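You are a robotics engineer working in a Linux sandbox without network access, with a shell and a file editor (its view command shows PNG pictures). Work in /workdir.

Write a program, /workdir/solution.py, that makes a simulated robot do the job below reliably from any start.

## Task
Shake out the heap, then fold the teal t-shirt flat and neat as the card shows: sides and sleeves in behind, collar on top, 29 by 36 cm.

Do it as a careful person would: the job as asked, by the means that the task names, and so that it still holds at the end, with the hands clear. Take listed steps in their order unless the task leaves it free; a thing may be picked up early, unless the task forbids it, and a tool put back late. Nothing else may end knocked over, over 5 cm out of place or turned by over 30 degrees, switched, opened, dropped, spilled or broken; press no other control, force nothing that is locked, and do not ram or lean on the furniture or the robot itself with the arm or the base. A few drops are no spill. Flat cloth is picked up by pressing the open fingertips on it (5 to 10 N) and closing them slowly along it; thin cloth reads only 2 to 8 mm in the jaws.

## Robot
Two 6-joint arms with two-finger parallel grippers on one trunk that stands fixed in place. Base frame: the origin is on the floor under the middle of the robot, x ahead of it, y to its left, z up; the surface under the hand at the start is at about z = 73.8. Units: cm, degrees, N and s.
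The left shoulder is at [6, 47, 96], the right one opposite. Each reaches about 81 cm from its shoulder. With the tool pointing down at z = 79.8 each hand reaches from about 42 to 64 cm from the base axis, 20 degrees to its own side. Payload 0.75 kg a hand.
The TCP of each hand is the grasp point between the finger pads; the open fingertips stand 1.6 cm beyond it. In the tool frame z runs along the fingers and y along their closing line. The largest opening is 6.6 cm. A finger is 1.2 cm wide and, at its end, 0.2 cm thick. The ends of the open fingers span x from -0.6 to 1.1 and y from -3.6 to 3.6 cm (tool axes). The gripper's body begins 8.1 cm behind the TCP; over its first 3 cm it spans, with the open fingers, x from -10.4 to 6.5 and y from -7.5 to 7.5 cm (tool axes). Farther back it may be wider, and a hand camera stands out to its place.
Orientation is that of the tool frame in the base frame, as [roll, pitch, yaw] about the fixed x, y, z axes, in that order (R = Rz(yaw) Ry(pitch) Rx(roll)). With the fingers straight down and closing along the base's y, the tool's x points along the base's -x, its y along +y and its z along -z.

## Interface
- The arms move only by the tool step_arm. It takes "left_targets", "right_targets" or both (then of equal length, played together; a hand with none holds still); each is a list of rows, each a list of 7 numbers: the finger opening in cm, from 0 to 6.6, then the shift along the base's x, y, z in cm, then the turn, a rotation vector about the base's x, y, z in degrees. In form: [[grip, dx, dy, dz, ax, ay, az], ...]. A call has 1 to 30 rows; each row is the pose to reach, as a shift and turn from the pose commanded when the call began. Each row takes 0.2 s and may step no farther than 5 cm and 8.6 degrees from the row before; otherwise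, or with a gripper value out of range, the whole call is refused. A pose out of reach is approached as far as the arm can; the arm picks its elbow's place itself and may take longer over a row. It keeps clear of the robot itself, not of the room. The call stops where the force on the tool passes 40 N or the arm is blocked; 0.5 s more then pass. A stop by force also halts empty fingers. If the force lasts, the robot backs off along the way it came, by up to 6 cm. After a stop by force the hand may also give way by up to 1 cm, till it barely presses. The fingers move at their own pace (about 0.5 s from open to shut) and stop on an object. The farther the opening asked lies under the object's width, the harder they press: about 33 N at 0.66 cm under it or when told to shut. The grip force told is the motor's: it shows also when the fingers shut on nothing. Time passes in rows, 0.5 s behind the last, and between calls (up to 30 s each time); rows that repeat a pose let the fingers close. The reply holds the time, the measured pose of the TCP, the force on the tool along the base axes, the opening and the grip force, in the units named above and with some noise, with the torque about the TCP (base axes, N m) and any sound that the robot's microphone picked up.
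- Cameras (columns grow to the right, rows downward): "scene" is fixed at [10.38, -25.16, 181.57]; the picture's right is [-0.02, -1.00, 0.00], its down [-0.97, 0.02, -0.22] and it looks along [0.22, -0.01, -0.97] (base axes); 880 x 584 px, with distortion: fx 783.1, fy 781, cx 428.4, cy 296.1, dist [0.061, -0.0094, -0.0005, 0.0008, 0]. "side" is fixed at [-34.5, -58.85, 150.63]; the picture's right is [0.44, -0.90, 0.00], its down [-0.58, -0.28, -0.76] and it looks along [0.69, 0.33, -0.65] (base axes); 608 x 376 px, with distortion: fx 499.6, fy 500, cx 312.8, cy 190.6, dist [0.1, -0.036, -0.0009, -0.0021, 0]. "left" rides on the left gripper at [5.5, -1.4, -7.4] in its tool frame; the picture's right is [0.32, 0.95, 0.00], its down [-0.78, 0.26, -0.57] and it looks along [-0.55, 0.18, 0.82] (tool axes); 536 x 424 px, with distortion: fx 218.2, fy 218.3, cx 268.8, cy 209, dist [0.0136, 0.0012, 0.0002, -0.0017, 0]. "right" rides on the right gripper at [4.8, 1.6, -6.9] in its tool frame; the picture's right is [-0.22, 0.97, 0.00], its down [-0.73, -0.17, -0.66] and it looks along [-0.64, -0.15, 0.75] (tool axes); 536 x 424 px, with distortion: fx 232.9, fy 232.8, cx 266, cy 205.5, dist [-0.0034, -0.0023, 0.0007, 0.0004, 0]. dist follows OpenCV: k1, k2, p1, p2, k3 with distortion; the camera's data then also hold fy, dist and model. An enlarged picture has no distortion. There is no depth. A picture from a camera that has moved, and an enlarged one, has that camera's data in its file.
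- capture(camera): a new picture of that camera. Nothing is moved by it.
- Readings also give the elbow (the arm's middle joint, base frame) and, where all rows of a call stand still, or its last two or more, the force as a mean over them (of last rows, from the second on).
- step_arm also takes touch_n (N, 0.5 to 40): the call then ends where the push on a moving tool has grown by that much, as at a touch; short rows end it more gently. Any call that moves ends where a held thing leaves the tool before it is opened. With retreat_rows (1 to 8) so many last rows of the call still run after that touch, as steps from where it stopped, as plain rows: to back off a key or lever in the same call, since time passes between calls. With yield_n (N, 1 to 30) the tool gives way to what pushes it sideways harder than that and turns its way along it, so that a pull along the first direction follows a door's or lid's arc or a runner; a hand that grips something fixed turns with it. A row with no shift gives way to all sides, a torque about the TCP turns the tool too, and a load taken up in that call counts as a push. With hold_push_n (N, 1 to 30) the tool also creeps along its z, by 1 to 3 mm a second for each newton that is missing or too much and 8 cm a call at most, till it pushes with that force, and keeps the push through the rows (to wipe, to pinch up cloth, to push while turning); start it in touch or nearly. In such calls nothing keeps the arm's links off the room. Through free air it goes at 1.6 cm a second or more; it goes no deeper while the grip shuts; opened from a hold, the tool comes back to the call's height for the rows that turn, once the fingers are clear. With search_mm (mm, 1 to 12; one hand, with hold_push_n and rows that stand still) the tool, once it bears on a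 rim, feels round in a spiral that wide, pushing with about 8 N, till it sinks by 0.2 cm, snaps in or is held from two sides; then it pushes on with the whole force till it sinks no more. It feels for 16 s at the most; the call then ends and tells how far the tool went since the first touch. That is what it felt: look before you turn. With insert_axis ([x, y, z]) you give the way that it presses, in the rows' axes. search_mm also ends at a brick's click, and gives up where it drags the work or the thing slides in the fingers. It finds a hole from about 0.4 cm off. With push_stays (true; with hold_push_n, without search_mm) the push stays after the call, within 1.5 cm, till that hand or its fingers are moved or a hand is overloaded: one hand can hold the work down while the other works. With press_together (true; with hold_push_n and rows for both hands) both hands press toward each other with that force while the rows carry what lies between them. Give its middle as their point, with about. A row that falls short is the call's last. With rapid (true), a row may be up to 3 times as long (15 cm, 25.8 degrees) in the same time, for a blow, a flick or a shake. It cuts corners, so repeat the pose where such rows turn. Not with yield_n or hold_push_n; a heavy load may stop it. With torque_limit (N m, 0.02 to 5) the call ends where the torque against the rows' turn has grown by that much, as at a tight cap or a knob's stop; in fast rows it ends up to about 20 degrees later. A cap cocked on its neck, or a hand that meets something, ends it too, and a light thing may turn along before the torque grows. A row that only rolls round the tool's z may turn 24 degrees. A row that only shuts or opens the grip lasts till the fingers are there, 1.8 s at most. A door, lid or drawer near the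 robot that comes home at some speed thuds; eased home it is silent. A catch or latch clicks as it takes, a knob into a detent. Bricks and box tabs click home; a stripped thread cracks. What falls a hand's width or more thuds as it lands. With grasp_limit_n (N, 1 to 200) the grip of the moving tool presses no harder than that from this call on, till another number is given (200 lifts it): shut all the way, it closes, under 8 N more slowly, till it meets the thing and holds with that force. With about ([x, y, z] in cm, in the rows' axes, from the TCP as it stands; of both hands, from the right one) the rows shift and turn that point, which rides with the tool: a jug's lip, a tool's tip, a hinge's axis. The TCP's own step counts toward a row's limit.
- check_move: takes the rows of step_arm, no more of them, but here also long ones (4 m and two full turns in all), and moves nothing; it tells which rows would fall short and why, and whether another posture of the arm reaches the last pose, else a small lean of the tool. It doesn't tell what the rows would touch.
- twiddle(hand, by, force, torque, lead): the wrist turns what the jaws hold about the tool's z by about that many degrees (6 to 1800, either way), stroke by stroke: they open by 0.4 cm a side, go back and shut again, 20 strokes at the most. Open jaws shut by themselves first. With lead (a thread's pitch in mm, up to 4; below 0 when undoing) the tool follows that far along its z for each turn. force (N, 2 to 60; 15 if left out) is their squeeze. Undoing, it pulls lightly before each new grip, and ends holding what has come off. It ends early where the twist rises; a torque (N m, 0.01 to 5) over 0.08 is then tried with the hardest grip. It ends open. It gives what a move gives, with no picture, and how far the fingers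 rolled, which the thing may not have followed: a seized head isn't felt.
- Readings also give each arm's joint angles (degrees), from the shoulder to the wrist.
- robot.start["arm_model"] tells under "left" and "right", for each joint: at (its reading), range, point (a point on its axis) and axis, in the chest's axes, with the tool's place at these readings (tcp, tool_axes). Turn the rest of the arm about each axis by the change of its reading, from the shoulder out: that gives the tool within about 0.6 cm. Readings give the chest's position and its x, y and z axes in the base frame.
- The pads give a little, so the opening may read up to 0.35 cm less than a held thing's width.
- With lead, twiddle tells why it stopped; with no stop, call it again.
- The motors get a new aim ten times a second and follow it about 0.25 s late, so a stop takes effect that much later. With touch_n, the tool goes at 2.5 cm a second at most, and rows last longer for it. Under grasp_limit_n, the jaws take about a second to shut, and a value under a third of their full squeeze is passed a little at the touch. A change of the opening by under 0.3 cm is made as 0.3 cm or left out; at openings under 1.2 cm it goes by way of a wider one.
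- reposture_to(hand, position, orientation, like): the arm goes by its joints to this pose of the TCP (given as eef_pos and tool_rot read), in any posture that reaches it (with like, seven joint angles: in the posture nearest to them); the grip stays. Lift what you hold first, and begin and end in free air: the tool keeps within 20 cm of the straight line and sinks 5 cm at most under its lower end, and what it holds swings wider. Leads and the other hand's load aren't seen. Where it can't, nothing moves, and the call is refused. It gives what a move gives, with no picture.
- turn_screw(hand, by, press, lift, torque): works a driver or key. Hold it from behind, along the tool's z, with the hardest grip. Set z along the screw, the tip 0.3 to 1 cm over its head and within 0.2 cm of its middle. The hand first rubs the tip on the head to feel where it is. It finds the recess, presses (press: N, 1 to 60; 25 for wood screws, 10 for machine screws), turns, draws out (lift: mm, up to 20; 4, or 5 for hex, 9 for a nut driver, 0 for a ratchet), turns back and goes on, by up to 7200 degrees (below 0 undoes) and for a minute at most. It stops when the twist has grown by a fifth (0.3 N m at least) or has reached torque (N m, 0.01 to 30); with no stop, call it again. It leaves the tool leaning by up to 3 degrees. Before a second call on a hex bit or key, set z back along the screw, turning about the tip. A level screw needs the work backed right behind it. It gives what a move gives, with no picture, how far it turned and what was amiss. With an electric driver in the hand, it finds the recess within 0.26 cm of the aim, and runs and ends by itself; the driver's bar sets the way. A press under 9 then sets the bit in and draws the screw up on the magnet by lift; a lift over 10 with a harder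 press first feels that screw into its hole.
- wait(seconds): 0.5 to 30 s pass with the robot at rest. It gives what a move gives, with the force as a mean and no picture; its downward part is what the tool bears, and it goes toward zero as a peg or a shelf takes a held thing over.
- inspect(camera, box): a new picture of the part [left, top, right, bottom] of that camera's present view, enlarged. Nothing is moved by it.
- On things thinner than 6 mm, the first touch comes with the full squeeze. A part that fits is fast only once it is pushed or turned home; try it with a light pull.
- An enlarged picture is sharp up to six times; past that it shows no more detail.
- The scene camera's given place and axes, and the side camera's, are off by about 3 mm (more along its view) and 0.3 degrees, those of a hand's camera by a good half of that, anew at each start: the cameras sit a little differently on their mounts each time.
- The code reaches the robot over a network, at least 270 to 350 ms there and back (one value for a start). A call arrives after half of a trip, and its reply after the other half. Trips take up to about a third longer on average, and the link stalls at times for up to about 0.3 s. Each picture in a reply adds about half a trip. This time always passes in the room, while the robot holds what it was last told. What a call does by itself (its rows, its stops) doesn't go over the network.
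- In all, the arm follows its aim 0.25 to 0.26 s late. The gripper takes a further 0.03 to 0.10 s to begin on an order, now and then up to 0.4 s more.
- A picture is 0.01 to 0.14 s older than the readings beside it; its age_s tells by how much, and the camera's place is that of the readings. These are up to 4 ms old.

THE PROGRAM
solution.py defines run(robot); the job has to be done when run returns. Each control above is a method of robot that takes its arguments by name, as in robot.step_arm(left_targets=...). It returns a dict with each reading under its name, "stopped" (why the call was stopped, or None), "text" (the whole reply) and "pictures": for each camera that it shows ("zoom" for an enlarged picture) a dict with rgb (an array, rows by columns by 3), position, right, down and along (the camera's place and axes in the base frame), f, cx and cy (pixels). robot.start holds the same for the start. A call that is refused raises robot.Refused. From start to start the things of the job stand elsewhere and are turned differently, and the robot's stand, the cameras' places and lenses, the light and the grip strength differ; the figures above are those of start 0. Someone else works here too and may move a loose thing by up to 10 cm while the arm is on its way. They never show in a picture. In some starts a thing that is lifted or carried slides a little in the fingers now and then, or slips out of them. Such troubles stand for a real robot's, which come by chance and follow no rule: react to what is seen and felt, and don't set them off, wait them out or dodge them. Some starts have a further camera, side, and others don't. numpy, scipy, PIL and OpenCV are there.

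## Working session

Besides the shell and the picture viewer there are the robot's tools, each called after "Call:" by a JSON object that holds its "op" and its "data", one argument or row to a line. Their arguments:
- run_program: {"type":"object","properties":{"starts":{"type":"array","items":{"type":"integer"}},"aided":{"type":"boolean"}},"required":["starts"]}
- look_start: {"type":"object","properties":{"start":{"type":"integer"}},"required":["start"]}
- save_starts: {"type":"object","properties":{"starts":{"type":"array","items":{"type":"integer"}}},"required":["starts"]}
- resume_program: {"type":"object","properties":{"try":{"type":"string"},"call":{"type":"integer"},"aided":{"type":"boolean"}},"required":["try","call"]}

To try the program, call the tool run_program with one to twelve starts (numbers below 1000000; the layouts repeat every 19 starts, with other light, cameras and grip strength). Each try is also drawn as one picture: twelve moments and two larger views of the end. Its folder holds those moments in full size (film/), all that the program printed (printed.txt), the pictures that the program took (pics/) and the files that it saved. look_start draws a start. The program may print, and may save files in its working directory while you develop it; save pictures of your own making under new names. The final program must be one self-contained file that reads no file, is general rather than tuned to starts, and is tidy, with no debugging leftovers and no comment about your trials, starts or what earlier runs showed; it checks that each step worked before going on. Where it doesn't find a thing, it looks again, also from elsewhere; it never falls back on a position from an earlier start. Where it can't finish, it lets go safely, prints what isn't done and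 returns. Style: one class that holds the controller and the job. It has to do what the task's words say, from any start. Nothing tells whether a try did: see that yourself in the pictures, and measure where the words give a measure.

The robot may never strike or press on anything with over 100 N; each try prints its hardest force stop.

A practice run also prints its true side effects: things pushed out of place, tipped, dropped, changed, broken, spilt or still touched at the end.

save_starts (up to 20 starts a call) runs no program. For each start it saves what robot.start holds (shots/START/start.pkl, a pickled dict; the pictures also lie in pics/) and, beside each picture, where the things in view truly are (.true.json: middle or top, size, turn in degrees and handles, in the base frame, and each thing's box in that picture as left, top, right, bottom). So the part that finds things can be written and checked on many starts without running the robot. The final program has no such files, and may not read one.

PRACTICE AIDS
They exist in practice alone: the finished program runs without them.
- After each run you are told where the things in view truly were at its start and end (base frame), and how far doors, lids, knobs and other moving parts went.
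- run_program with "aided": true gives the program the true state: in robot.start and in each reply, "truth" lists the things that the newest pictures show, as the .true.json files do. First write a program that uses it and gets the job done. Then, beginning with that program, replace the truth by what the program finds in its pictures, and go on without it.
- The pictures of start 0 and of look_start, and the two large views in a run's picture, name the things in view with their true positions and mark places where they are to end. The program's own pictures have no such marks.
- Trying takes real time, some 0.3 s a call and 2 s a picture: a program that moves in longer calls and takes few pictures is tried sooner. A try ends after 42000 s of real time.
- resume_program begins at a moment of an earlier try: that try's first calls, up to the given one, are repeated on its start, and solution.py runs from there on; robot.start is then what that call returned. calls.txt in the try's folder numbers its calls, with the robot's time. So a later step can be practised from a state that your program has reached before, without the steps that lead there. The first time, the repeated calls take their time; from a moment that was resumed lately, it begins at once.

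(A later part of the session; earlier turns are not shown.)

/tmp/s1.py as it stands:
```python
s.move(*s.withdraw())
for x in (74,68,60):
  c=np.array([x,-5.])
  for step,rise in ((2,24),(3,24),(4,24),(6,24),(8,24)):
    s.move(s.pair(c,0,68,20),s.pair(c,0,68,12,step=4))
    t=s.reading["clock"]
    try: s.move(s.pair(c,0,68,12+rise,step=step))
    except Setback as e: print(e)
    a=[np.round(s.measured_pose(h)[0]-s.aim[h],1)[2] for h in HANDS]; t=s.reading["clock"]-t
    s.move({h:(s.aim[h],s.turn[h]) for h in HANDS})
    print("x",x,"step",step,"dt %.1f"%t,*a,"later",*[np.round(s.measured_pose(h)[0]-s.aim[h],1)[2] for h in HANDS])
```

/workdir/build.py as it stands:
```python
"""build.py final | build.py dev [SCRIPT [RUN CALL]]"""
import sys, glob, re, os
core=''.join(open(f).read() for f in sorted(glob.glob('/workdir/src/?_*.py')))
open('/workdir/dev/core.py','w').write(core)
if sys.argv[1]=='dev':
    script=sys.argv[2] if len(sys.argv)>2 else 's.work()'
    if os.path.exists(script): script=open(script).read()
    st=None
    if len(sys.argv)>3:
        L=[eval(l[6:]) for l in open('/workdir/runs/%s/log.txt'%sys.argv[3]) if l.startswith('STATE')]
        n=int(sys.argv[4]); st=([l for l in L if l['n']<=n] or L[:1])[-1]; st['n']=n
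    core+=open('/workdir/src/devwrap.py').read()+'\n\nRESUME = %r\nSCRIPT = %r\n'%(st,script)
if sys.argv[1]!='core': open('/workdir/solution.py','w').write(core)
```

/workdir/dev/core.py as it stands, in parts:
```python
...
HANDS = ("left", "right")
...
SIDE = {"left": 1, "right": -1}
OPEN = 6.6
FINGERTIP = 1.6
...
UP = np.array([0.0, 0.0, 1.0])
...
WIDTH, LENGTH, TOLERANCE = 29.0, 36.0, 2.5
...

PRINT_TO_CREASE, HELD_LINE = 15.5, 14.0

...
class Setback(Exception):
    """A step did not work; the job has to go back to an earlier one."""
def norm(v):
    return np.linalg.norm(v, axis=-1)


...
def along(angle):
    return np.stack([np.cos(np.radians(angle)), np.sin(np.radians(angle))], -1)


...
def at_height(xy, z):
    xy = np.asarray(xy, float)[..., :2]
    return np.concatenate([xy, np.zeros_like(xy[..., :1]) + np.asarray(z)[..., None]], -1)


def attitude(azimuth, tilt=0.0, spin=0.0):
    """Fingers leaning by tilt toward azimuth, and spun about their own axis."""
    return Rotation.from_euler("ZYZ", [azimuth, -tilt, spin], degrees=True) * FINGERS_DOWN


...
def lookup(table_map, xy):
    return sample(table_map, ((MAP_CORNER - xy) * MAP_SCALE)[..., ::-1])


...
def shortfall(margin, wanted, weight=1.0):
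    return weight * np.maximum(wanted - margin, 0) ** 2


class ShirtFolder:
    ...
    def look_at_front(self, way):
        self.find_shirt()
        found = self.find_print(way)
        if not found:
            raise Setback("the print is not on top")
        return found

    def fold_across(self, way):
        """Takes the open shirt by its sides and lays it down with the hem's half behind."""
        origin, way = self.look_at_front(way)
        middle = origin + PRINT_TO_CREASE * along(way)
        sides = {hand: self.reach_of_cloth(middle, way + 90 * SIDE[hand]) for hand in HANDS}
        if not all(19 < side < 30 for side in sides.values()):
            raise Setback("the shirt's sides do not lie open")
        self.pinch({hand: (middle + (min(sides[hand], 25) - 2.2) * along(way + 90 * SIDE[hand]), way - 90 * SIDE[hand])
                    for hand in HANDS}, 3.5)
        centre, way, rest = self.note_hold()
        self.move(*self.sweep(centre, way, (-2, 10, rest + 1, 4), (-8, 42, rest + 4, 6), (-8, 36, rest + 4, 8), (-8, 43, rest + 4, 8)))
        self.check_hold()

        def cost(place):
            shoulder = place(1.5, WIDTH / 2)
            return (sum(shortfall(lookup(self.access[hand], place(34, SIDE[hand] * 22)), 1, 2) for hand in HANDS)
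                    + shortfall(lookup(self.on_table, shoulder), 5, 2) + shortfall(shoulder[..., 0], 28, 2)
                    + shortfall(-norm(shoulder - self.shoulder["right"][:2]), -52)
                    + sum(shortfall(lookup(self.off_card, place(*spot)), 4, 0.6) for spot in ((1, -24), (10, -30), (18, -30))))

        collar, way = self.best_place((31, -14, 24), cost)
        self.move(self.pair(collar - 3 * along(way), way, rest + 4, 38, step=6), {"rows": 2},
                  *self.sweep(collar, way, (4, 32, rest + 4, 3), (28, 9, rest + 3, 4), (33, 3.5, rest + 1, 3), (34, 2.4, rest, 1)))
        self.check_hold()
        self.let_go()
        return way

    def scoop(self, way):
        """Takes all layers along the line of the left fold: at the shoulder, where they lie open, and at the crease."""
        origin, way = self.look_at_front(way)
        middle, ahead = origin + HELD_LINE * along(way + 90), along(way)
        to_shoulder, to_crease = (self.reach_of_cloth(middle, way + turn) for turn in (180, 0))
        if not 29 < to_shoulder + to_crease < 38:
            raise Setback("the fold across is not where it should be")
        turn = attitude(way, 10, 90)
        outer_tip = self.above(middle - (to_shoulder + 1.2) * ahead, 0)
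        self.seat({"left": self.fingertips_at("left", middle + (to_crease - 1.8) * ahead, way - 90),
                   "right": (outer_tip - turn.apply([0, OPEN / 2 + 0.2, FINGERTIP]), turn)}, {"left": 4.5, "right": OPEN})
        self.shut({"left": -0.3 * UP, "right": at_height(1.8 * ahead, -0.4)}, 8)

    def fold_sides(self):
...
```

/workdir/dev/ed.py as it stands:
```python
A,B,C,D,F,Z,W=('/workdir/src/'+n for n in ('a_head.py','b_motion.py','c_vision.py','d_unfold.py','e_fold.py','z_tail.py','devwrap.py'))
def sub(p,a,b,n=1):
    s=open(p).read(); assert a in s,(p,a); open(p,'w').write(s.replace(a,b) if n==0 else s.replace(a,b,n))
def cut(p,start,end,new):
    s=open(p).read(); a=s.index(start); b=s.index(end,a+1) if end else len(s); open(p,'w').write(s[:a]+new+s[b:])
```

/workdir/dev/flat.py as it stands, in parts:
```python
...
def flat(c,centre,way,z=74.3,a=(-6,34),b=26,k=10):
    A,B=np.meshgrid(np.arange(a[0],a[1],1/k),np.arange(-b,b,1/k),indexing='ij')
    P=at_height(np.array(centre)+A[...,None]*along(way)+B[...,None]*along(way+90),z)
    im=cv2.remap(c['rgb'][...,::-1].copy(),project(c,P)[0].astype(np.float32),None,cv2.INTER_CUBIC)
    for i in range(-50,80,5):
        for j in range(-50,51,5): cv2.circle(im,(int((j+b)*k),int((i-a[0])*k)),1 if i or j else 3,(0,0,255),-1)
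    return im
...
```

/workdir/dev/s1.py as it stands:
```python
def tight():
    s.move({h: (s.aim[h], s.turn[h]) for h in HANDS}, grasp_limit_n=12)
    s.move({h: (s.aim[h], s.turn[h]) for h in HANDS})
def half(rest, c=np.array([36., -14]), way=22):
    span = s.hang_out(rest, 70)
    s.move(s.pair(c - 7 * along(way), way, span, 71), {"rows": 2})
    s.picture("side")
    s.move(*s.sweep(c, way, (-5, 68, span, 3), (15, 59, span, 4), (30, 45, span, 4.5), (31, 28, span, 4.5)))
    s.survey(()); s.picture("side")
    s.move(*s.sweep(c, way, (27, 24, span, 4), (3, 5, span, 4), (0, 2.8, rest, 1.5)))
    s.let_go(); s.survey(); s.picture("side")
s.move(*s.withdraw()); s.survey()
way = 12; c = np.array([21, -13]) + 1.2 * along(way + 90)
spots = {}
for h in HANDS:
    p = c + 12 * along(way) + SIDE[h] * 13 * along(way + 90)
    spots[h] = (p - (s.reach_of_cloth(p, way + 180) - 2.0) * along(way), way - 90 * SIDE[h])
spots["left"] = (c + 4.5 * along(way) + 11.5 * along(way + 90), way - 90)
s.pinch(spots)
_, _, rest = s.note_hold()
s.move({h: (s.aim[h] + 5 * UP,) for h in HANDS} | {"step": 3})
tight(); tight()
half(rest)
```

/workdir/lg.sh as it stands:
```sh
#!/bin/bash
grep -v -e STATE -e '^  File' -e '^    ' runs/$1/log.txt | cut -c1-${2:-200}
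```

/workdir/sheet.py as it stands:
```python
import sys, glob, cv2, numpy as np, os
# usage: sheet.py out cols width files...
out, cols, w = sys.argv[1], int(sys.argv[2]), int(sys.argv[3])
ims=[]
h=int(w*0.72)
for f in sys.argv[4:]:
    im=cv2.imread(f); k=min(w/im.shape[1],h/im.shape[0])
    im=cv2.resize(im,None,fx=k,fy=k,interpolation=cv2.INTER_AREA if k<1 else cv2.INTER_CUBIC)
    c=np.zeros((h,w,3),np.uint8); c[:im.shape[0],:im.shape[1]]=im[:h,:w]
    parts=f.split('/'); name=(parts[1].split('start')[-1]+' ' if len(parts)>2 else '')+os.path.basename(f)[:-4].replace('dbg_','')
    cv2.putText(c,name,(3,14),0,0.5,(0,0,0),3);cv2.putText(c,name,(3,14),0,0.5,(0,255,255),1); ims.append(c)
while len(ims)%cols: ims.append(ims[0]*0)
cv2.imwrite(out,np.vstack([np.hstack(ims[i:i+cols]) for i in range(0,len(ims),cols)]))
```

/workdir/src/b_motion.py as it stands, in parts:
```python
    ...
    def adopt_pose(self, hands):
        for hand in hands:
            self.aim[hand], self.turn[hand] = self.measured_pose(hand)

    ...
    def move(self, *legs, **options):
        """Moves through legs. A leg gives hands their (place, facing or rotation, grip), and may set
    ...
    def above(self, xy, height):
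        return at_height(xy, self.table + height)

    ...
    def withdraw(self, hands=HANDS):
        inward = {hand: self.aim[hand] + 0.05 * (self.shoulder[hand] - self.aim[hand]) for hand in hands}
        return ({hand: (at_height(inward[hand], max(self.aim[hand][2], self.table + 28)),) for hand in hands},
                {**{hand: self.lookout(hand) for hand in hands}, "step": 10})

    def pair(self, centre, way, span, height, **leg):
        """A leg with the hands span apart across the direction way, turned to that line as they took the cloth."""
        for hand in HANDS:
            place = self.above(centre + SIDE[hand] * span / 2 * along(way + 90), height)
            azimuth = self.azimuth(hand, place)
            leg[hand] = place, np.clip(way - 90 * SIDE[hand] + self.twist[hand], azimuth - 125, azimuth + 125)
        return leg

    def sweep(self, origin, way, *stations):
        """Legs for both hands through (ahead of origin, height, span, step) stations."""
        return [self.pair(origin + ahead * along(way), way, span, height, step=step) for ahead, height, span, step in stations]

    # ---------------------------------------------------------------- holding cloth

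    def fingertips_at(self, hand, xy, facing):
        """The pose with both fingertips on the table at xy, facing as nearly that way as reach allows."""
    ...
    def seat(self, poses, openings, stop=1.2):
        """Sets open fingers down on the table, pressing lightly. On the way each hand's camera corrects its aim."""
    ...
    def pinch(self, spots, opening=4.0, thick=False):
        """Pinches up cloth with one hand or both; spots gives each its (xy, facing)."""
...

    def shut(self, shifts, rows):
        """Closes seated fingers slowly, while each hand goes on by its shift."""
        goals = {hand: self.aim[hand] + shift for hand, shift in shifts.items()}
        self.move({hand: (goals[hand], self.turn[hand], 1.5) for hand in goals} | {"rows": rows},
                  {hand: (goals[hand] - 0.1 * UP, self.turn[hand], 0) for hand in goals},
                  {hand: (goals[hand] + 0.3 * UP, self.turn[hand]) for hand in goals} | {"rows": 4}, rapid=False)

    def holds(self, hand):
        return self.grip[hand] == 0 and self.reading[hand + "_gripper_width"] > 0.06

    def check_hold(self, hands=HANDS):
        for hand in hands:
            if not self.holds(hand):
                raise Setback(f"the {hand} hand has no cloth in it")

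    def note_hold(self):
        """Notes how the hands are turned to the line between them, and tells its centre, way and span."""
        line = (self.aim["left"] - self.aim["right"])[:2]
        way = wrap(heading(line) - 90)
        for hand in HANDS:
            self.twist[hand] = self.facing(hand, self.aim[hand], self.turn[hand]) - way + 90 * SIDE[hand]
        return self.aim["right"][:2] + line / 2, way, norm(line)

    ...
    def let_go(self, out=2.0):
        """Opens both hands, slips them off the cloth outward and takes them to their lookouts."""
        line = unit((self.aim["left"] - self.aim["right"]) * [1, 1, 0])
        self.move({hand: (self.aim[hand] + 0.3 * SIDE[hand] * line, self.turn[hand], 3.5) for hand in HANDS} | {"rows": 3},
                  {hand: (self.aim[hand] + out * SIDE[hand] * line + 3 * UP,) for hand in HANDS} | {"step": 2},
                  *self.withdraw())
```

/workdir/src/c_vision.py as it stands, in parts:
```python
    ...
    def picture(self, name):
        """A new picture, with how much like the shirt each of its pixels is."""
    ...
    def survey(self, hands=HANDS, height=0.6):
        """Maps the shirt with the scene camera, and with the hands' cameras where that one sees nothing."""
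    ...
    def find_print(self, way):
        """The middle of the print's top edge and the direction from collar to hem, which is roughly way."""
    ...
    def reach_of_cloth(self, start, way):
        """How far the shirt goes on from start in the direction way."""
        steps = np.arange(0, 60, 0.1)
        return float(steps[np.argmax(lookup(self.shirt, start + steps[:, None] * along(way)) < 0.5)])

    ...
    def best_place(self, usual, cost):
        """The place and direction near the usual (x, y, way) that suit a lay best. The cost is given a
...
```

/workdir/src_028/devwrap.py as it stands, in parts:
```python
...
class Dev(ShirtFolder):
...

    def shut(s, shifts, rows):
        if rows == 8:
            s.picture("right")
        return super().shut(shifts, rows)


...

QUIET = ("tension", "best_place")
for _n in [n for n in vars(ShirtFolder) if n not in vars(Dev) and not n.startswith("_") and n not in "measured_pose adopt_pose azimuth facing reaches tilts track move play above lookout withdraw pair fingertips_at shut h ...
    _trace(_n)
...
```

View /workdir/view/a.png

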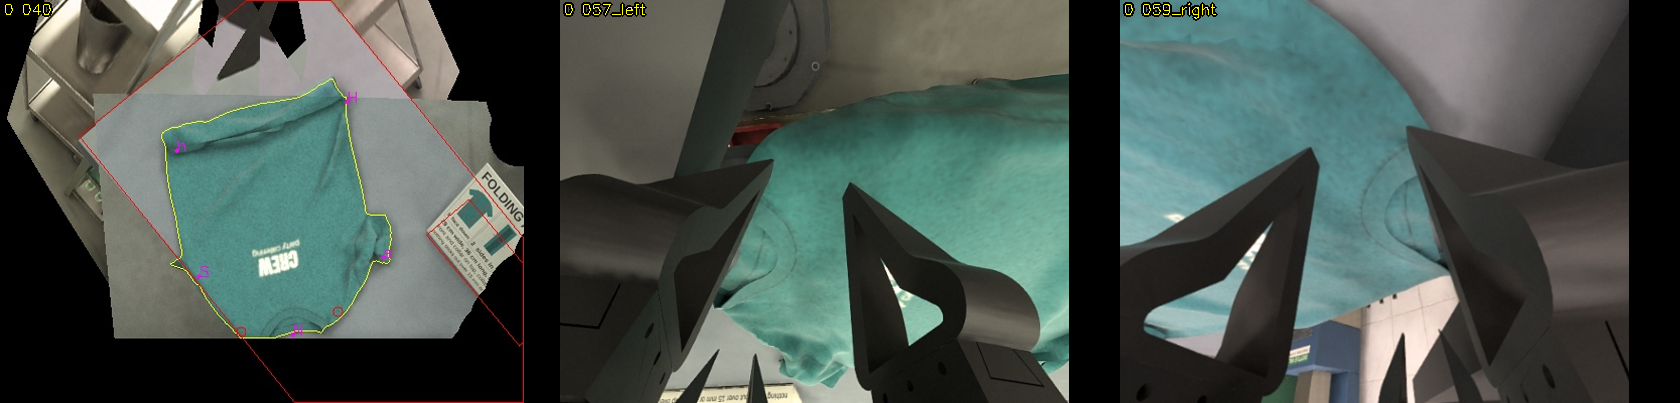

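```bash
cd /workdir; python3 - <<'E'
s=open('dev/s1.py').read()
a=s.index('s.move(*s.withdraw())')
s=s[:a]+'''way = 12; c = np.array([21, -13]) + 1.2 * along(way + 90)
s.move(*s.withdraw()); s.survey(())
s.pinch({h: (c + 30 * along(way) + (SIDE[h] * 20 - 1.5) * along(way + 90), way - 90 * SIDE[h]) for h in HANDS})
centre, w, rest = s.note_hold()
s.move(s.pair(centre + [3, 0], w, rest, 6, step=3), s.pair(centre + [14, 1], w, rest, 5, step=3))
s.let_go(); s.survey(())
origin, way = s.find_print(12)
spots = {}
for h in HANDS:
    p = origin + SIDE[h] * 14.5 * along(way + 90)
    spots[h] = (p - (s.reach_of_cloth(p, way + 180) - 1.6) * along(way), way - 90 * SIDE[h])
s.pinch(spots)
_, _, rest = s.note_hold()
s.move({h: (s.aim[h] + 5 * UP,) for h in HANDS} | {"step": 3})
tight()
half(rest)
'''
open('dev/s1.py','w').write(s)
E
python3 build.py dev dev/s1.py 028_start0 36
```

```text
(no output)
```

Call:
{"op": "resume_program", "data": {
  "try": "014_start0",
  "call": 36,
  "aided": true
}}

```text
start 0: the program ran to its end; ended at 161 s after 36 calls; force stops 0; side effects: none; picture: runs/030_start0/film.png
truly, at the start (base frame, cm): teal t-shirt middle [35.5, -13.3, 78.2], its own corners (two of the hem, then the upper outer ends) [[42.1, -20.0, 74.2], [33.3, -13.7, 74.0], [50.2, -11.4, 75.0], [35.3, -22.4, 74.0]], the middle of its top edge [30.8, -2.9, 74.3], 12% lying open; folding card middle [37.9, -62.9, 83.7], turned -141.0 degrees
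truly, at the end (base frame, cm): teal t-shirt middle [50.8, -7.6, 75.1], its own corners (two of the hem, then the upper outer ends) [[51.5, -24.8, 74.0], [33.4, 4.8, 74.1], [42.7, 19.4, 72.4], [58.9, -28.9, 75.1]], the middle of its top edge [32.7, -13.1, 74.0], 44% lying open; folding card middle [37.9, -62.9, 83.7], turned -141.0 degrees
```

```bash
cd /workdir; ./lg.sh 030_start0 170 | grep -v -e reach_of -e '> off'; python3 sheet.py view/a.png 4 480 runs/030_start0/dbg* $(ls runs/030_start0/pics/*side.png)
```

```text
#37 step_arm 2/2 t=92.5 | l [47.4 43.8 118.8] e[-0.6 -0.2 0.9] F[-3.6 -0.9 -2.6] w6.60 g0 | r [47.6 -51.8 118.3] e[-0.4 0.2 0.4] F[-3.7 1.3 -1.9] w6.60 g0
#38 scene 1/3
   TRUTH [[79.8, -26.0, 76.6], [67.8, 16.3, 74.9], [36.4, 10.8, 60.2], [41.2, -35.1, 74.0]] neck [22.0, -12.5, 74.1] open 0.73 top 78.4
> pinch {'left': [[46.25, 12.51], -78], 'right': [[54.57, -26.62], 102]}
#39 step_arm 2/5 t=95.8 | l [45.7 12.4 81.0] e[-0.5 -0.1 1.3] F[0.6 -0.1 1.4] w3.95 g0 | r [53.8 -26.2 80.2] e[-0.7 0.4 0.5] F[-0.1 -0.3 1.4] w4.00 g0
#40 left 1/5
< offset_seen [0.4, -0.8]
#41 right 1/6
< offset_seen [-0.2, -0.6]
#42 step_arm 2/8 t=98.6 | l [45.7 11.8 77.6] e[-1.0 0.1 0.9] F[-1.3 2.0 0.6] w3.95 g0 | r [53.5 -26.8 77.1] e[-0.8 0.5 0.3] F[-1.8 -0.9 0.2] w4.00 g0
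#43 step_arm 17/25 t=101.1 | l [46.7 11.5 75.7] e[0.1 -0.2 -1.9] F[-3.8 3.5 7.2] w3.95 g0 | r [54.4 -27.1 75.7] e[0.1 0.1 -1.4] F[-4.4 -1.2 8.0] w4.03 g1
#44 step_arm 38/63 t=104.5 | l [47.1 11.2 75.7] e[0.4 -0.2 -0.0] F[-1.5 0.8 9.4] w0.68 g6 | r [54.8 -27.0 75.7] e[0.4 0.1 -0.0] F[-1.1 1.0 9.3] w0.62 g4
> note_hold
< note_hold [[50.58, -7.81], 11.26, 39.35]
#45 step_arm 25/88 t=106.6 | l [60.6 12.8 77.8] e[-0.1 0.4 -1.1] F[-4.8 3.3 1.2] w0.23 g33 | r [68.2 -26.0 77.9] e[-0.2 0.1 -1.0] F[-1.4 -0.1 0.4] w0.25 g33
#46 step_arm 21/109 t=110.7 | l [49.2 43.9 116.2] e[1.2 -0.1 -1.7] F[-0.2 -0.2 -1.1] w6.60 g0 | r [49.0 -52.5 117.8] e[1.0 -0.5 -0.1] F[-4.2 1.0 -2.2] w6.60 g0
#47 scene 2/111
   TRUTH [[82.0, -25.3, 76.5], [67.5, 15.8, 75.0], [44.6, 22.2, 68.3], [54.7, -35.4, 74.0]] neck [36.9, -11.5, 74.1] open 0.61 top 78.4
> find_print 12
< find_print [[53.48, -7.96], 15.0]
> pinch {'left': [[36.88, 2.6], -75.0], 'right': [[45.16, -25.2], 105.0]}
#48 step_arm 2/113 t=114.4 | l [37.0 2.5 79.3] e[0.1 -0.1 -0.4] F[0.0 -1.0 0.3] w4.00 g0 | r [45.3 -25.2 79.4] e[0.2 -0.0 -0.3] F[-0.4 -0.7 1.4] w4.03 g0
#49 left 1/113
< offset_seen [-0.4, -0.2]
#50 right 1/114
< offset_seen [-0.6, -0.6]
#51 step_arm 4/119 t=117.1 | l [36.9 2.5 76.5] e[0.4 0.1 -0.2] F[0.5 0.1 0.6] w4.00 g0 | r [44.8 -25.6 76.4] e[0.2 0.2 -0.3] F[0.5 0.1 0.4] w4.03 g0
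#52 step_arm 26/145 t=119.5 | l [36.6 2.2 75.7] e[0.2 -0.2 -0.8] F[-2.4 3.0 9.0] w4.00 g0 | r [44.7 -25.8 75.6] e[0.1 -0.0 -0.8] F[-1.1 -1.1 7.9] w4.03 g0
#53 step_arm 43/188 t=123.6 | l [36.9 2.2 75.7] e[0.2 -0.0 0.0] F[0.7 1.3 11.5] w0.62 g5 | r [44.9 -25.8 75.6] e[0.2 0.1 0.0] F[1.6 0.5 9.4] w0.62 g4
> note_hold
< note_hold [[40.66, -11.8], 15.98, 29.21]
#54 step_arm 19/208 t=125.4 | l [36.0 3.0 78.0] e[-0.6 0.7 -2.7] F[0.1 -0.5 -2.0] w0.35 g33 | r [44.3 -26.0 79.2] e[-0.4 -0.2 -1.4] F[0.9 0.5 -1.8] w0.25 g33
#55 step_arm 14/221 t=127.0 | l [36.1 2.9 78.1] e[-0.6 0.6 -2.6] F[-0.2 -0.1 -1.8] w0.42 g13 | r [44.2 -26.0 79.2] e[-0.5 -0.2 -1.4] F[0.8 0.0 -1.3] w0.30 g14
#56 step_arm 10/231 t=128.1 | l [36.1 2.8 78.2] e[-0.6 0.6 -2.5] F[2.1 -3.0 -0.7] w0.35 g33 | r [44.3 -26.0 79.4] e[-0.4 -0.2 -1.3] F[0.3 0.4 -1.0] w0.25 g33
> hang_out 29.21 70
> note_hold
< note_hold [[40.66, -11.8], 15.98, 29.21]
#57 step_arm 13/244 t=129.6 | l [36.2 2.7 89.4] e[-0.5 0.4 -2.5] F[0.5 -0.7 -1.5] w0.35 g33 | r [44.5 -25.8 90.4] e[-0.2 0.0 -1.4] F[0.3 0.3 -1.8] w0.25 g33
#58 step_arm 36/280 t=133.1 | l [53.9 9.1 141.3] e[0.5 -0.8 -1.9] F[-1.4 1.0 -3.9] w0.35 g33 | r [54.7 -17.0 142.9] e[0.7 0.4 -1.0] F[-3.0 -2.3 -4.1] w0.25 g33
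< tension -1.63
#59 step_arm 10/289 t=134.2 | l [54.3 10.1 141.8] e[0.6 -0.7 -1.8] F[-0.6 1.9 -2.0] w0.35 g33 | r [55.5 -17.8 142.0] e[1.5 0.8 -1.8] F[4.1 3.1 2.9] w0.25 g34
< tension 0.55
#60 step_arm 8/297 t=135.3 | l [54.6 10.6 141.7] e[0.6 -1.2 -2.1] F[-1.0 0.0 -3.4] w0.35 g33 | r [55.6 -18.8 141.8] e[1.6 1.0 -2.1] F[0.4 0.7 -0.5] w0.25 g33
< tension 0.35
#61 step_arm 23/320 t=138.1 | l [53.9 11.5 143.6] e[0.5 -0.8 -1.6] F[-3.9 1.3 -4.3] w0.35 g33 | r [54.5 -19.1 144.8] e[0.5 0.7 -1.0] F[-3.4 -1.4 -4.5] w0.25 g34
< hang_out 31.55
#62 step_arm 18/338 t=140.4 | l [23.6 -2.9 143.8] e[0.0 -0.9 -1.1] F[-1.1 4.1 -6.3] w0.35 g33 | r [35.7 -31.0 144.6] e[0.3 0.3 -0.3] F[-1.1 0.5 -4.5] w0.25 g33
#63 side 5/343
#64 step_arm 37/380 t=145.2 | l [58.0 11.8 101.3] e[-0.8 -0.4 -0.6] F[-0.4 -0.4 0.3] w0.35 g33 | r [70.5 -16.5 100.7] e[-0.2 0.5 -1.1] F[-5.9 -2.0 -0.9] w0.25 g33
#65 scene 3/384
   TRUTH [[56.2, -23.1, 74.0], [37.1, 6.5, 75.0], [61.1, 20.4, 79.2], [71.2, -23.5, 83.0]] neck [62.3, -1.6, 97.9] open 0.36 top 100.9
#66 side 5/388
#67 step_arm 35/423 t=149.8 | l [30.5 0.1 76.1] e[-0.0 0.6 -0.6] F[-1.4 4.3 3.5] w0.35 g33 | r [41.3 -27.8 75.8] e[-0.2 -0.3 -0.8] F[3.1 1.4 1.0] w0.20 g33
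#68 step_arm 60/483 t=158.2 | l [47.8 44.0 117.5] e[-0.2 -0.0 -0.3] F[-3.7 -0.6 -2.9] w6.55 g0 | r [48.2 -52.1 117.6] e[0.2 -0.1 -0.2] F[-3.2 1.0 -3.4] w6.60 g0
#69 scene 1/484
#70 left 1/485
#71 right 1/486
   TRUTH [[51.5, -24.8, 74.0], [33.4, 4.8, 74.1], [42.7, 19.4, 72.4], [58.9, -28.9, 75.1]] neck [32.7, -13.1, 74.0] open 0.44 top 79.7
#72 side 1/487
```

View /workdir/view/a.png

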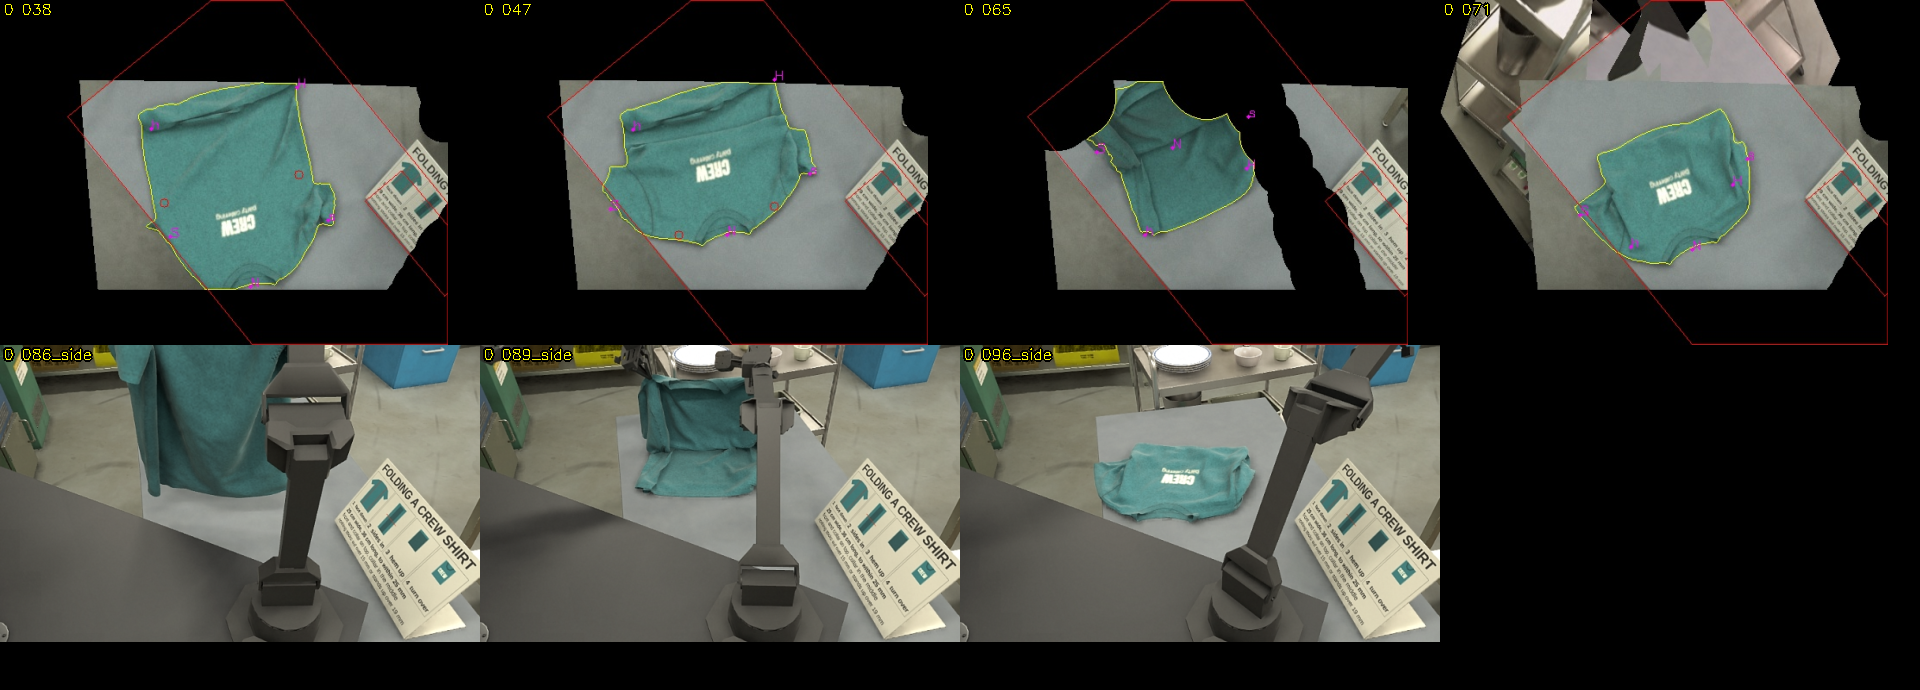

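```bash
cd /workdir; python3 sheet.py view/a.png 4 480 runs/028_start9/dbg_0{33,46,61}.jpg runs/028_start15/dbg_0{37,50}.jpg runs/028_start12/dbg_0{37,50,65}.jpg; grep -h -e '< recog' -e '< next' -e '< hang_out' runs/028_start{9,15,12}/log.txt | cut -c1-150; ls runs/023_start13 runs/027_start35 | head -50 | tr '\n' ' '
```

```text
< hang_out 77.22
< recognise [[69.7, 31.8], [69.5, -38.0]] 0.841 [[69.3, 32.5, 5.0], [32.6, 4.1, 1.3]]
< next_hold ['left', {'left': [71.54, 26.96], 'right': [39.17, 0.87]}, [23.75, 0.0]]
< hang_out 46.98
< hang_out 77.22
< recognise [[70.5, 28.8], [70.8, -41.6]] 0.965 [[40.4, -13.6, -5.5], [67.6, -47.6, 5.0]]
< next_hold ['right', {'left': [52.53, 23.4], 'right': [67.9, -43.96]}, [17.5, 62.5]]
< hang_out 75.48
< recognise [[72.5, 29.8], [65.0, -39.5]] 0.79 [[31.5, -6.6, -1.6], [64.1, -40.9, 5.0]]
< hang_out 82.08
< recognise [[68.2, 40.6], [70.6, -34.6]] 0.948 [[38.6, -0.4, -10.5], [70.2, -36.0, 5.0]]
< next_hold ['right', {'left': [48.36, 33.01], 'right': [70.18, -32.49]}, [17.5, 62.5]]
< hang_out 75.48
< recognise [[73.1, 36.0], [70.6, -33.9]] 0.722 [[32.9, -7.0, 4.5], [70.2, -35.2, 5.0]]
< next_hold ['left', {'left': [39.76, 1.04], 'right': [70.6, -33.85]}, [23.75, 0.0]]
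< hang_out 46.98
runs/023_start13: calls.txt cap_002_scene.pkl cap_003_left.pkl cap_005_scene.pkl cap_006_scene.pkl cap_007_left.pkl cap_008_right.pkl cap_014_left.pkl cap_016_scene.pkl cap_022_right.pkl cap_024_scene.pkl cap_037_scene.pkl cap_038_left.pkl cap_039_right.pkl dbg_008.jpg dbg_016.jpg dbg_024.jpg dbg_039.jpg film film.png log.txt pics printed.txt solution.py  runs/027_start35: calls.txt film film.png log.txt pics printed.txt solution.py 
```

View /workdir/view/a.png

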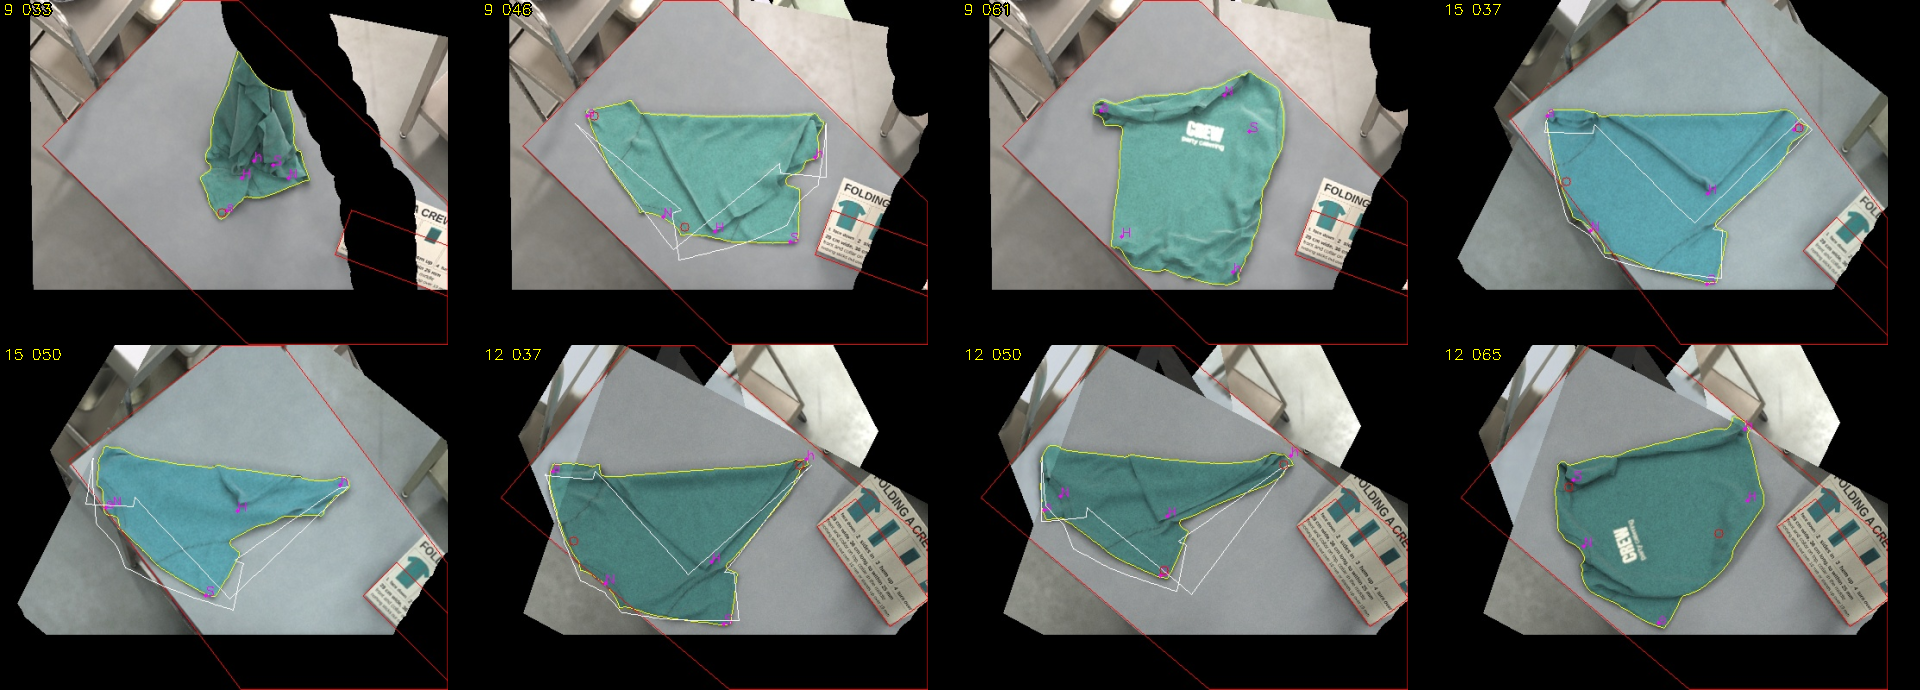

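```bash
cd /workdir; python3 - <<'E'
import sys; sys.path.insert(0,'dev')
from ed import *
sub(B,'''    # ---------------------------------------------------------------- holding cloth
''','''    def drape(self, end, way, span, length, drag, left_hanging=0.0):
        """Legs that trail a hanging length of cloth onto the table, so that its held line would come to lie at end.
        Its lower edge is dragged along at first, which draws it out flat."""
        shares = np.linspace(0.86, left_hanging / length, 2 + int((length - left_hanging) / 8))
        stations = [(-length * share ** 1.7 - 1, length * share + 3.2, span, 4.5) for share in shares]
        return [*self.sweep(end, way, (-length - drag, length + 7, span, 7)), {"rows": 2},
                *self.sweep(end, way, (2 - length - drag, length + 3.5, span, 3), *stations)]

    # ---------------------------------------------------------------- holding cloth
''')
cut(B,'    def shut(','    def holds','''    def shut(self, shifts, rows, **options):
        """Closes seated fingers slowly, while each hand goes on by its shift, and lifts them a little."""
        goals = {hand: self.aim[hand] + shift for hand, shift in shifts.items()}
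        self.move({hand: (goals[hand], self.turn[hand], 1.5) for hand in goals} | {"rows": rows},
                  {hand: (goals[hand] - 0.1 * UP, self.turn[hand], 0) for hand in goals},
                  {hand: (goals[hand] + 0.3 * UP, self.turn[hand]) for hand in goals} | {"rows": 4}, rapid=False, **options)
        self.adopt_pose(goals)
        self.move({hand: (self.aim[hand] + 5 * UP, self.turn[hand]) for hand in goals} | {"step": 1.7})
        for _ in range(2):
            slack = [hand for hand in goals if self.holds(hand) and self.reading[hand + "_grip_force"] < 18]
            for limit in (12, 200) if slack else ():
                self.move({hand: (self.aim[hand], self.turn[hand]) for hand in slack}, grasp_limit_n=limit)

''')
sub(A,'15.5, 14.0','15.7, 14.0')
cut(F,'    def fold_across',None,'''    def fold_across(self, way):
        """Takes the open shirt by its sides and lays it down with the hem's half behind."""
        origin, print_way = self.look_at_front(way)
        way = (way + print_way) / 2
        middle = origin + PRINT_TO_CREASE * along(way)
        sides = {hand: self.reach_of_cloth(middle, way + 90 * SIDE[hand]) for hand in HANDS}
        if not all(19 < side < 30 for side in sides.values()):
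            raise Setback("the shirt's sides do not lie open")
        self.pinch({hand: (middle + (min(sides[hand], 25) - 2.0) * along(way + 90 * SIDE[hand]), way - 90 * SIDE[hand])
                    for hand in HANDS}, 3.5)
        centre, way, rest = self.note_hold()
        span = rest + 3
        self.move(*self.sweep(centre, way, (-2, 14, rest + 1, 4), (-8, 46, span, 6), (-8, 40, span, 8), (-8, 47, span, 8)))
        self.check_hold()

        def cost(place):
            shoulder = place(-32.5, WIDTH / 2)
            return (sum(shortfall(lookup(self.access[hand], place(0, SIDE[hand] * 22)), 1, 2) for hand in HANDS)
                    + shortfall(lookup(self.on_table, shoulder), 6, 2) + shortfall(shoulder[..., 0], 29, 2)
                    + shortfall(-norm(shoulder - self.shoulder["right"][:2]), -52)
                    + sum(shortfall(lookup(self.off_card, place(*spot)), 4, 0.6) for spot in ((-33, -24), (-24, -30), (-16, -30))))

        crease, way = self.best_place((62, 0, 24), cost)
        self.move(*self.drape(crease, way, span, LENGTH, 6, 3), self.pair(crease, way, rest + 0.5, 2.6, step=1.5))
        self.check_hold()
        self.let_go()
        return way

    def scoop(self, way):
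        """Takes all layers along the line of the left fold: at the shoulder, where they lie open, and at the crease."""
        origin, way = self.look_at_front(way)
        middle, ahead = origin + HELD_LINE * along(way + 90), along(way)
        to_shoulder, to_crease = (self.reach_of_cloth(middle, way + turn) for turn in (180, 0))
        if not 29 < to_shoulder + to_crease < 38:
            raise Setback("the fold across is not where it should be")
        turn = attitude(way, 10, -90)
        outer_tip = self.above(middle - (to_shoulder + 0.9) * ahead, 0)
        self.seat({"left": self.fingertips_at("left", middle + (to_crease - 1.8) * ahead, way - 90),
                   "right": (outer_tip - turn.apply([0, -OPEN / 2 - 0.2, FINGERTIP]), turn)}, {"left": 4.5, "right": OPEN})
        self.shut({"left": -0.3 * UP, "right": at_height(1.8 * ahead, -0.4)}, 8, hold_push_n=2)

    def fold_sides(self):
        """Lays the far side down, the front back over it, and the held side in under it."""
        centre, way, rest = self.note_hold()
        span = rest + 2.5
        self.move(*self.sweep(centre, way, (0, 12, rest + 1, 3), (5, 35, span, 6)))
        self.check_hold()

        def cost(place):
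            return (sum(shortfall(lookup(self.access[hand], place(ahead, SIDE[hand] * 14)), margin)
                        for hand in HANDS for ahead, margin in ((0, 7), (30, 0)))
                    + shortfall(lookup(self.off_card, place(10, -22)), 6))

        edge, way = self.best_place((36, -7, 0), cost)
        self.move(*self.sweep(edge, way, (0, 57, span, 6), (0, 53, span, 8), (0, 59, span, 8)), {"rows": 2},
                  *self.sweep(edge, way, (2, 54, span, 3), (18, 46, span, 4), (29, 37, span, 4), (29.5, 24, span, 4),
                              (16, 12, span, 4), (3, 4.5, span - 1, 3), (0, 3, rest, 1.5)))
        self.check_hold()
        self.let_go()
        return way + 90
''')
sub(W,'''    def shut(s, shifts, rows):
        if rows == 8:
            s.picture("right")
        return super().shut(shifts, rows)''','''    def shut(s, shifts, rows, **k):
        if rows == 8:
            s.picture("right")
        return super().shut(shifts, rows, **k)''')
sub(W,'QUIET = ("tension", "best_place")','QUIET = ("tension", "best_place", "offset_seen", "reach_of_cloth", "note_hold", "find_print")')
sub(W,'let_go sweep','let_go sweep drape look_at_front')
E
cat > dev/s1.py <<'E'
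s.move(*s.withdraw())
s.scoop(s.fold_across(12))
s.picture("right"); s.picture("left")
s.look_at_front(s.fold_sides()); s.picture("side")
E
python3 build.py dev dev/s1.py 028_start0 36
```

```text
(no output)
```

Call:
{"op": "resume_program", "data": {
  "try": "014_start0",
  "call": 36,
  "aided": true
}}

```text
start 0: the program ran to its end; ended at 163 s after 37 calls; force stops 0; side effects: none; picture: runs/031_start0/film.png
truly, at the start (base frame, cm): teal t-shirt middle [35.5, -13.3, 78.2], its own corners (two of the hem, then the upper outer ends) [[42.1, -20.0, 74.2], [33.3, -13.7, 74.0], [50.2, -11.4, 75.0], [35.3, -22.4, 74.0]], the middle of its top edge [30.8, -2.9, 74.3], 12% lying open; folding card middle [37.9, -62.9, 83.7], turned -141.0 degrees
truly, at the end (base frame, cm): teal t-shirt middle [50.1, -11.0, 75.1], its own corners (two of the hem, then the upper outer ends) [[53.8, -21.6, 74.0], [43.0, -24.7, 74.0], [47.9, -14.4, 74.0], [53.1, -17.6, 73.9]], the middle of its top edge [52.2, -28.9, 74.3], 34% lying open; folding card middle [37.9, -62.9, 83.7], turned -141.0 degrees
```

```bash
cd /workdir; ./lg.sh 031_start0 250 | grep -v -e reach_of -e '> off' -e ' scene ' -e ' left [0-9]' -e ' right [0-9]'; python3 sheet.py view/a.png 3 600 runs/031_start0/dbg* $(ls runs/031_start0/pics/*side.png) $(ls runs/031_start0/pics/*right.png | tail -3 | head -2)
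```

```text
#37 step_arm 2/2 t=92.5 | l [47.4 43.8 118.8] e[-0.6 -0.2 0.9] F[-3.6 -1.0 -2.7] w6.60 g0 | r [47.5 -51.8 118.3] e[-0.5 0.2 0.3] F[-3.6 1.1 -1.7] w6.60 g0
> fold_across 12
   TRUTH [[79.8, -26.0, 76.6], [67.8, 16.3, 74.9], [36.4, 10.8, 60.2], [41.2, -35.1, 74.0]] neck [22.0, -12.5, 74.1] open 0.73 top 78.4
< find_print [[37.73, -9.42], 14.5]
> pinch {'left': [[48.29, 14.23], -76.75], 'right': [[58.17, -27.73], 103.25]} 3.5
#41 step_arm 2/7 t=97.1 | l [47.8 14.1 81.1] e[-0.5 -0.1 1.4] F[1.1 -0.7 0.6] w3.50 g0 | r [57.4 -27.3 80.2] e[-0.8 0.5 0.4] F[0.0 -0.6 0.5] w3.50 g0
< offset_seen [0.2, -0.8]
< offset_seen [-0.2, -0.4]
#44 step_arm 3/12 t=99.8 | l [47.6 13.4 77.6] e[-0.9 -0.0 0.9] F[-1.2 1.3 1.1] w3.50 g0 | r [57.1 -27.6 77.0] e[-0.8 0.5 0.3] F[-1.4 -0.5 0.5] w3.50 g0
#45 step_arm 20/31 t=102.3 | l [48.5 13.2 75.7] e[-0.0 -0.2 -1.9] F[-3.8 2.2 6.7] w3.50 g0 | r [58.1 -28.2 75.6] e[0.2 -0.0 -1.4] F[-4.0 -1.9 8.6] w3.52 g0
#46 step_arm 39/70 t=105.6 | l [48.8 13.1 75.7] e[0.4 -0.1 0.0] F[-0.3 0.1 7.3] w0.47 g5 | r [58.4 -28.0 75.6] e[0.3 0.1 -0.0] F[-1.9 -0.3 10.0] w0.55 g4
#47 step_arm 20/90 t=107.7 | l [48.1 13.7 78.5] e[-0.7 0.5 -2.2] F[1.4 -0.6 -2.9] w0.20 g33 | r [57.6 -28.3 78.1] e[-0.8 -0.3 -2.5] F[1.2 0.5 -2.3] w0.25 g33
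< note_hold [[53.62, -7.44], 13.1, 42.26]
#48 step_arm 31/121 t=110.5 | l [41.2 12.1 120.1] e[0.5 -0.7 -0.8] F[-2.7 3.0 -4.0] w0.20 g33 | r [51.2 -31.2 120.3] e[0.2 0.1 -0.6] F[-3.6 -1.3 -3.1] w0.23 g33
< best_place [[65.0, -4.0], 20.0]
#49 step_arm 82/203 t=116.8 | l [57.5 16.0 76.0] e[-0.2 -0.1 -0.4] F[1.0 -1.3 6.4] w0.20 g33 | r [72.2 -24.4 75.9] e[-0.2 -0.3 -0.5] F[0.6 1.0 1.5] w0.20 g33
#50 step_arm 44/247 t=120.8 | l [48.8 44.5 116.5] e[0.8 0.5 -1.4] F[0.8 0.2 -1.5] w6.60 g0 | r [48.1 -52.7 117.5] e[0.1 -0.7 -0.4] F[-3.3 0.7 -2.7] w6.60 g0
< fold_across 20.0
> scoop 20.0
   TRUTH [[45.9, -34.9, 74.3], [31.4, 6.6, 74.0], [39.4, 16.4, 65.2], [55.0, -34.5, 74.3]] neck [36.2, -14.5, 74.5] open 0.49 top 78.4
< find_print [[52.9, -7.57], 23.0]
#54 step_arm 3/254 t=127.5 | l [60.6 12.0 78.9] e[-0.1 0.1 -0.5] F[0.9 -0.6 0.6] w4.40 g0 | r [34.8 -0.5 80.0] e[0.1 -0.4 -0.3] F[0.3 0.5 1.2] w6.60 g0
< offset_seen [-0.6, -0.8]
< offset_seen [-0.2, -0.2]
#57 step_arm 10/266 t=130.3 | l [60.0 11.0 76.4] e[-0.1 -0.1 -0.0] F[-2.7 1.1 6.3] w4.40 g0 | r [34.6 -0.6 76.9] e[0.1 -0.3 -0.3] F[0.3 -0.2 1.1] w6.60 g0
#58 step_arm 31/297 t=132.8 | l [60.2 10.9 76.4] e[0.1 -0.1 0.0] F[-2.3 1.0 6.1] w4.42 g0 | r [34.5 -0.2 75.9] e[-0.0 0.0 -1.0] F[-3.5 -4.9 11.9] w6.60 g0
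#60 step_arm 49/352 t=136.8 | l [59.6 10.9 76.5] e[-0.6 -0.1 0.0] F[4.3 -3.2 4.9] w0.75 g11 | r [36.0 0.7 75.7] e[-0.2 0.2 -0.1] F[-0.6 0.6 3.2] w0.62 g13
#61 step_arm 27/379 t=138.8 | l [59.1 11.6 79.2] e[-0.5 0.8 -2.3] F[2.1 -1.6 -2.0] w0.68 g9 | r [36.0 -0.1 79.0] e[0.0 -0.8 -1.6] F[1.7 0.7 -2.1] w0.40 g33
#62 step_arm 13/392 t=140.4 | l [59.2 11.6 79.3] e[-0.4 0.7 -2.2] F[2.9 -2.9 -1.4] w0.65 g14
#63 step_arm 13/405 t=142.0 | l [59.1 11.6 79.4] e[-0.5 0.7 -2.0] F[-1.5 -0.5 -2.1] w0.55 g33
> fold_sides
< note_hold [[47.76, 5.78], -66.61, 25.72]
#66 step_arm 38/451 t=146.2 | l [62.0 5.9 108.1] e[-0.7 -0.9 -0.7] F[-7.4 0.8 -1.1] w0.53 g33 | r [38.0 -4.3 107.4] e[1.2 0.1 -1.5] F[3.3 2.2 -1.1] w0.40 g33
< best_place [[37.0, -14.0], 10.0]
#67 step_arm 72/523 t=153.2 | l [53.0 3.1 88.6] e[0.0 -0.0 0.3] F[0.0 -2.6 0.5] w0.47 g33 | r [57.6 -23.9 86.8] e[-0.3 0.8 -1.4] F[3.4 3.7 -0.5] w0.40 g33
#68 step_arm 37/560 t=156.2 | l [35.6 -0.1 76.8] e[0.9 1.2 -0.1] F[5.2 -6.7 4.8] w0.47 g33 | r [39.0 -26.6 76.8] e[-0.2 0.1 -0.0] F[3.2 3.4 -0.1] w0.40 g33
#69 step_arm 27/587 t=160.1 | l [47.9 44.8 118.3] e[-0.1 0.8 0.5] F[-3.3 -0.1 -2.4] w6.58 g0 | r [48.2 -52.2 118.1] e[0.2 -0.2 0.2] F[-3.6 1.4 -2.3] w6.60 g0
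< fold_sides 100.0
   TRUTH [[53.8, -21.6, 74.0], [43.0, -24.7, 74.0], [47.9, -14.4, 74.0], [53.1, -17.6, 73.9]] neck [52.2, -28.9, 74.3] open 0.34 top 78.6
< find_print [[53.3, -11.41], 100.5]
#73 side 1/591
```

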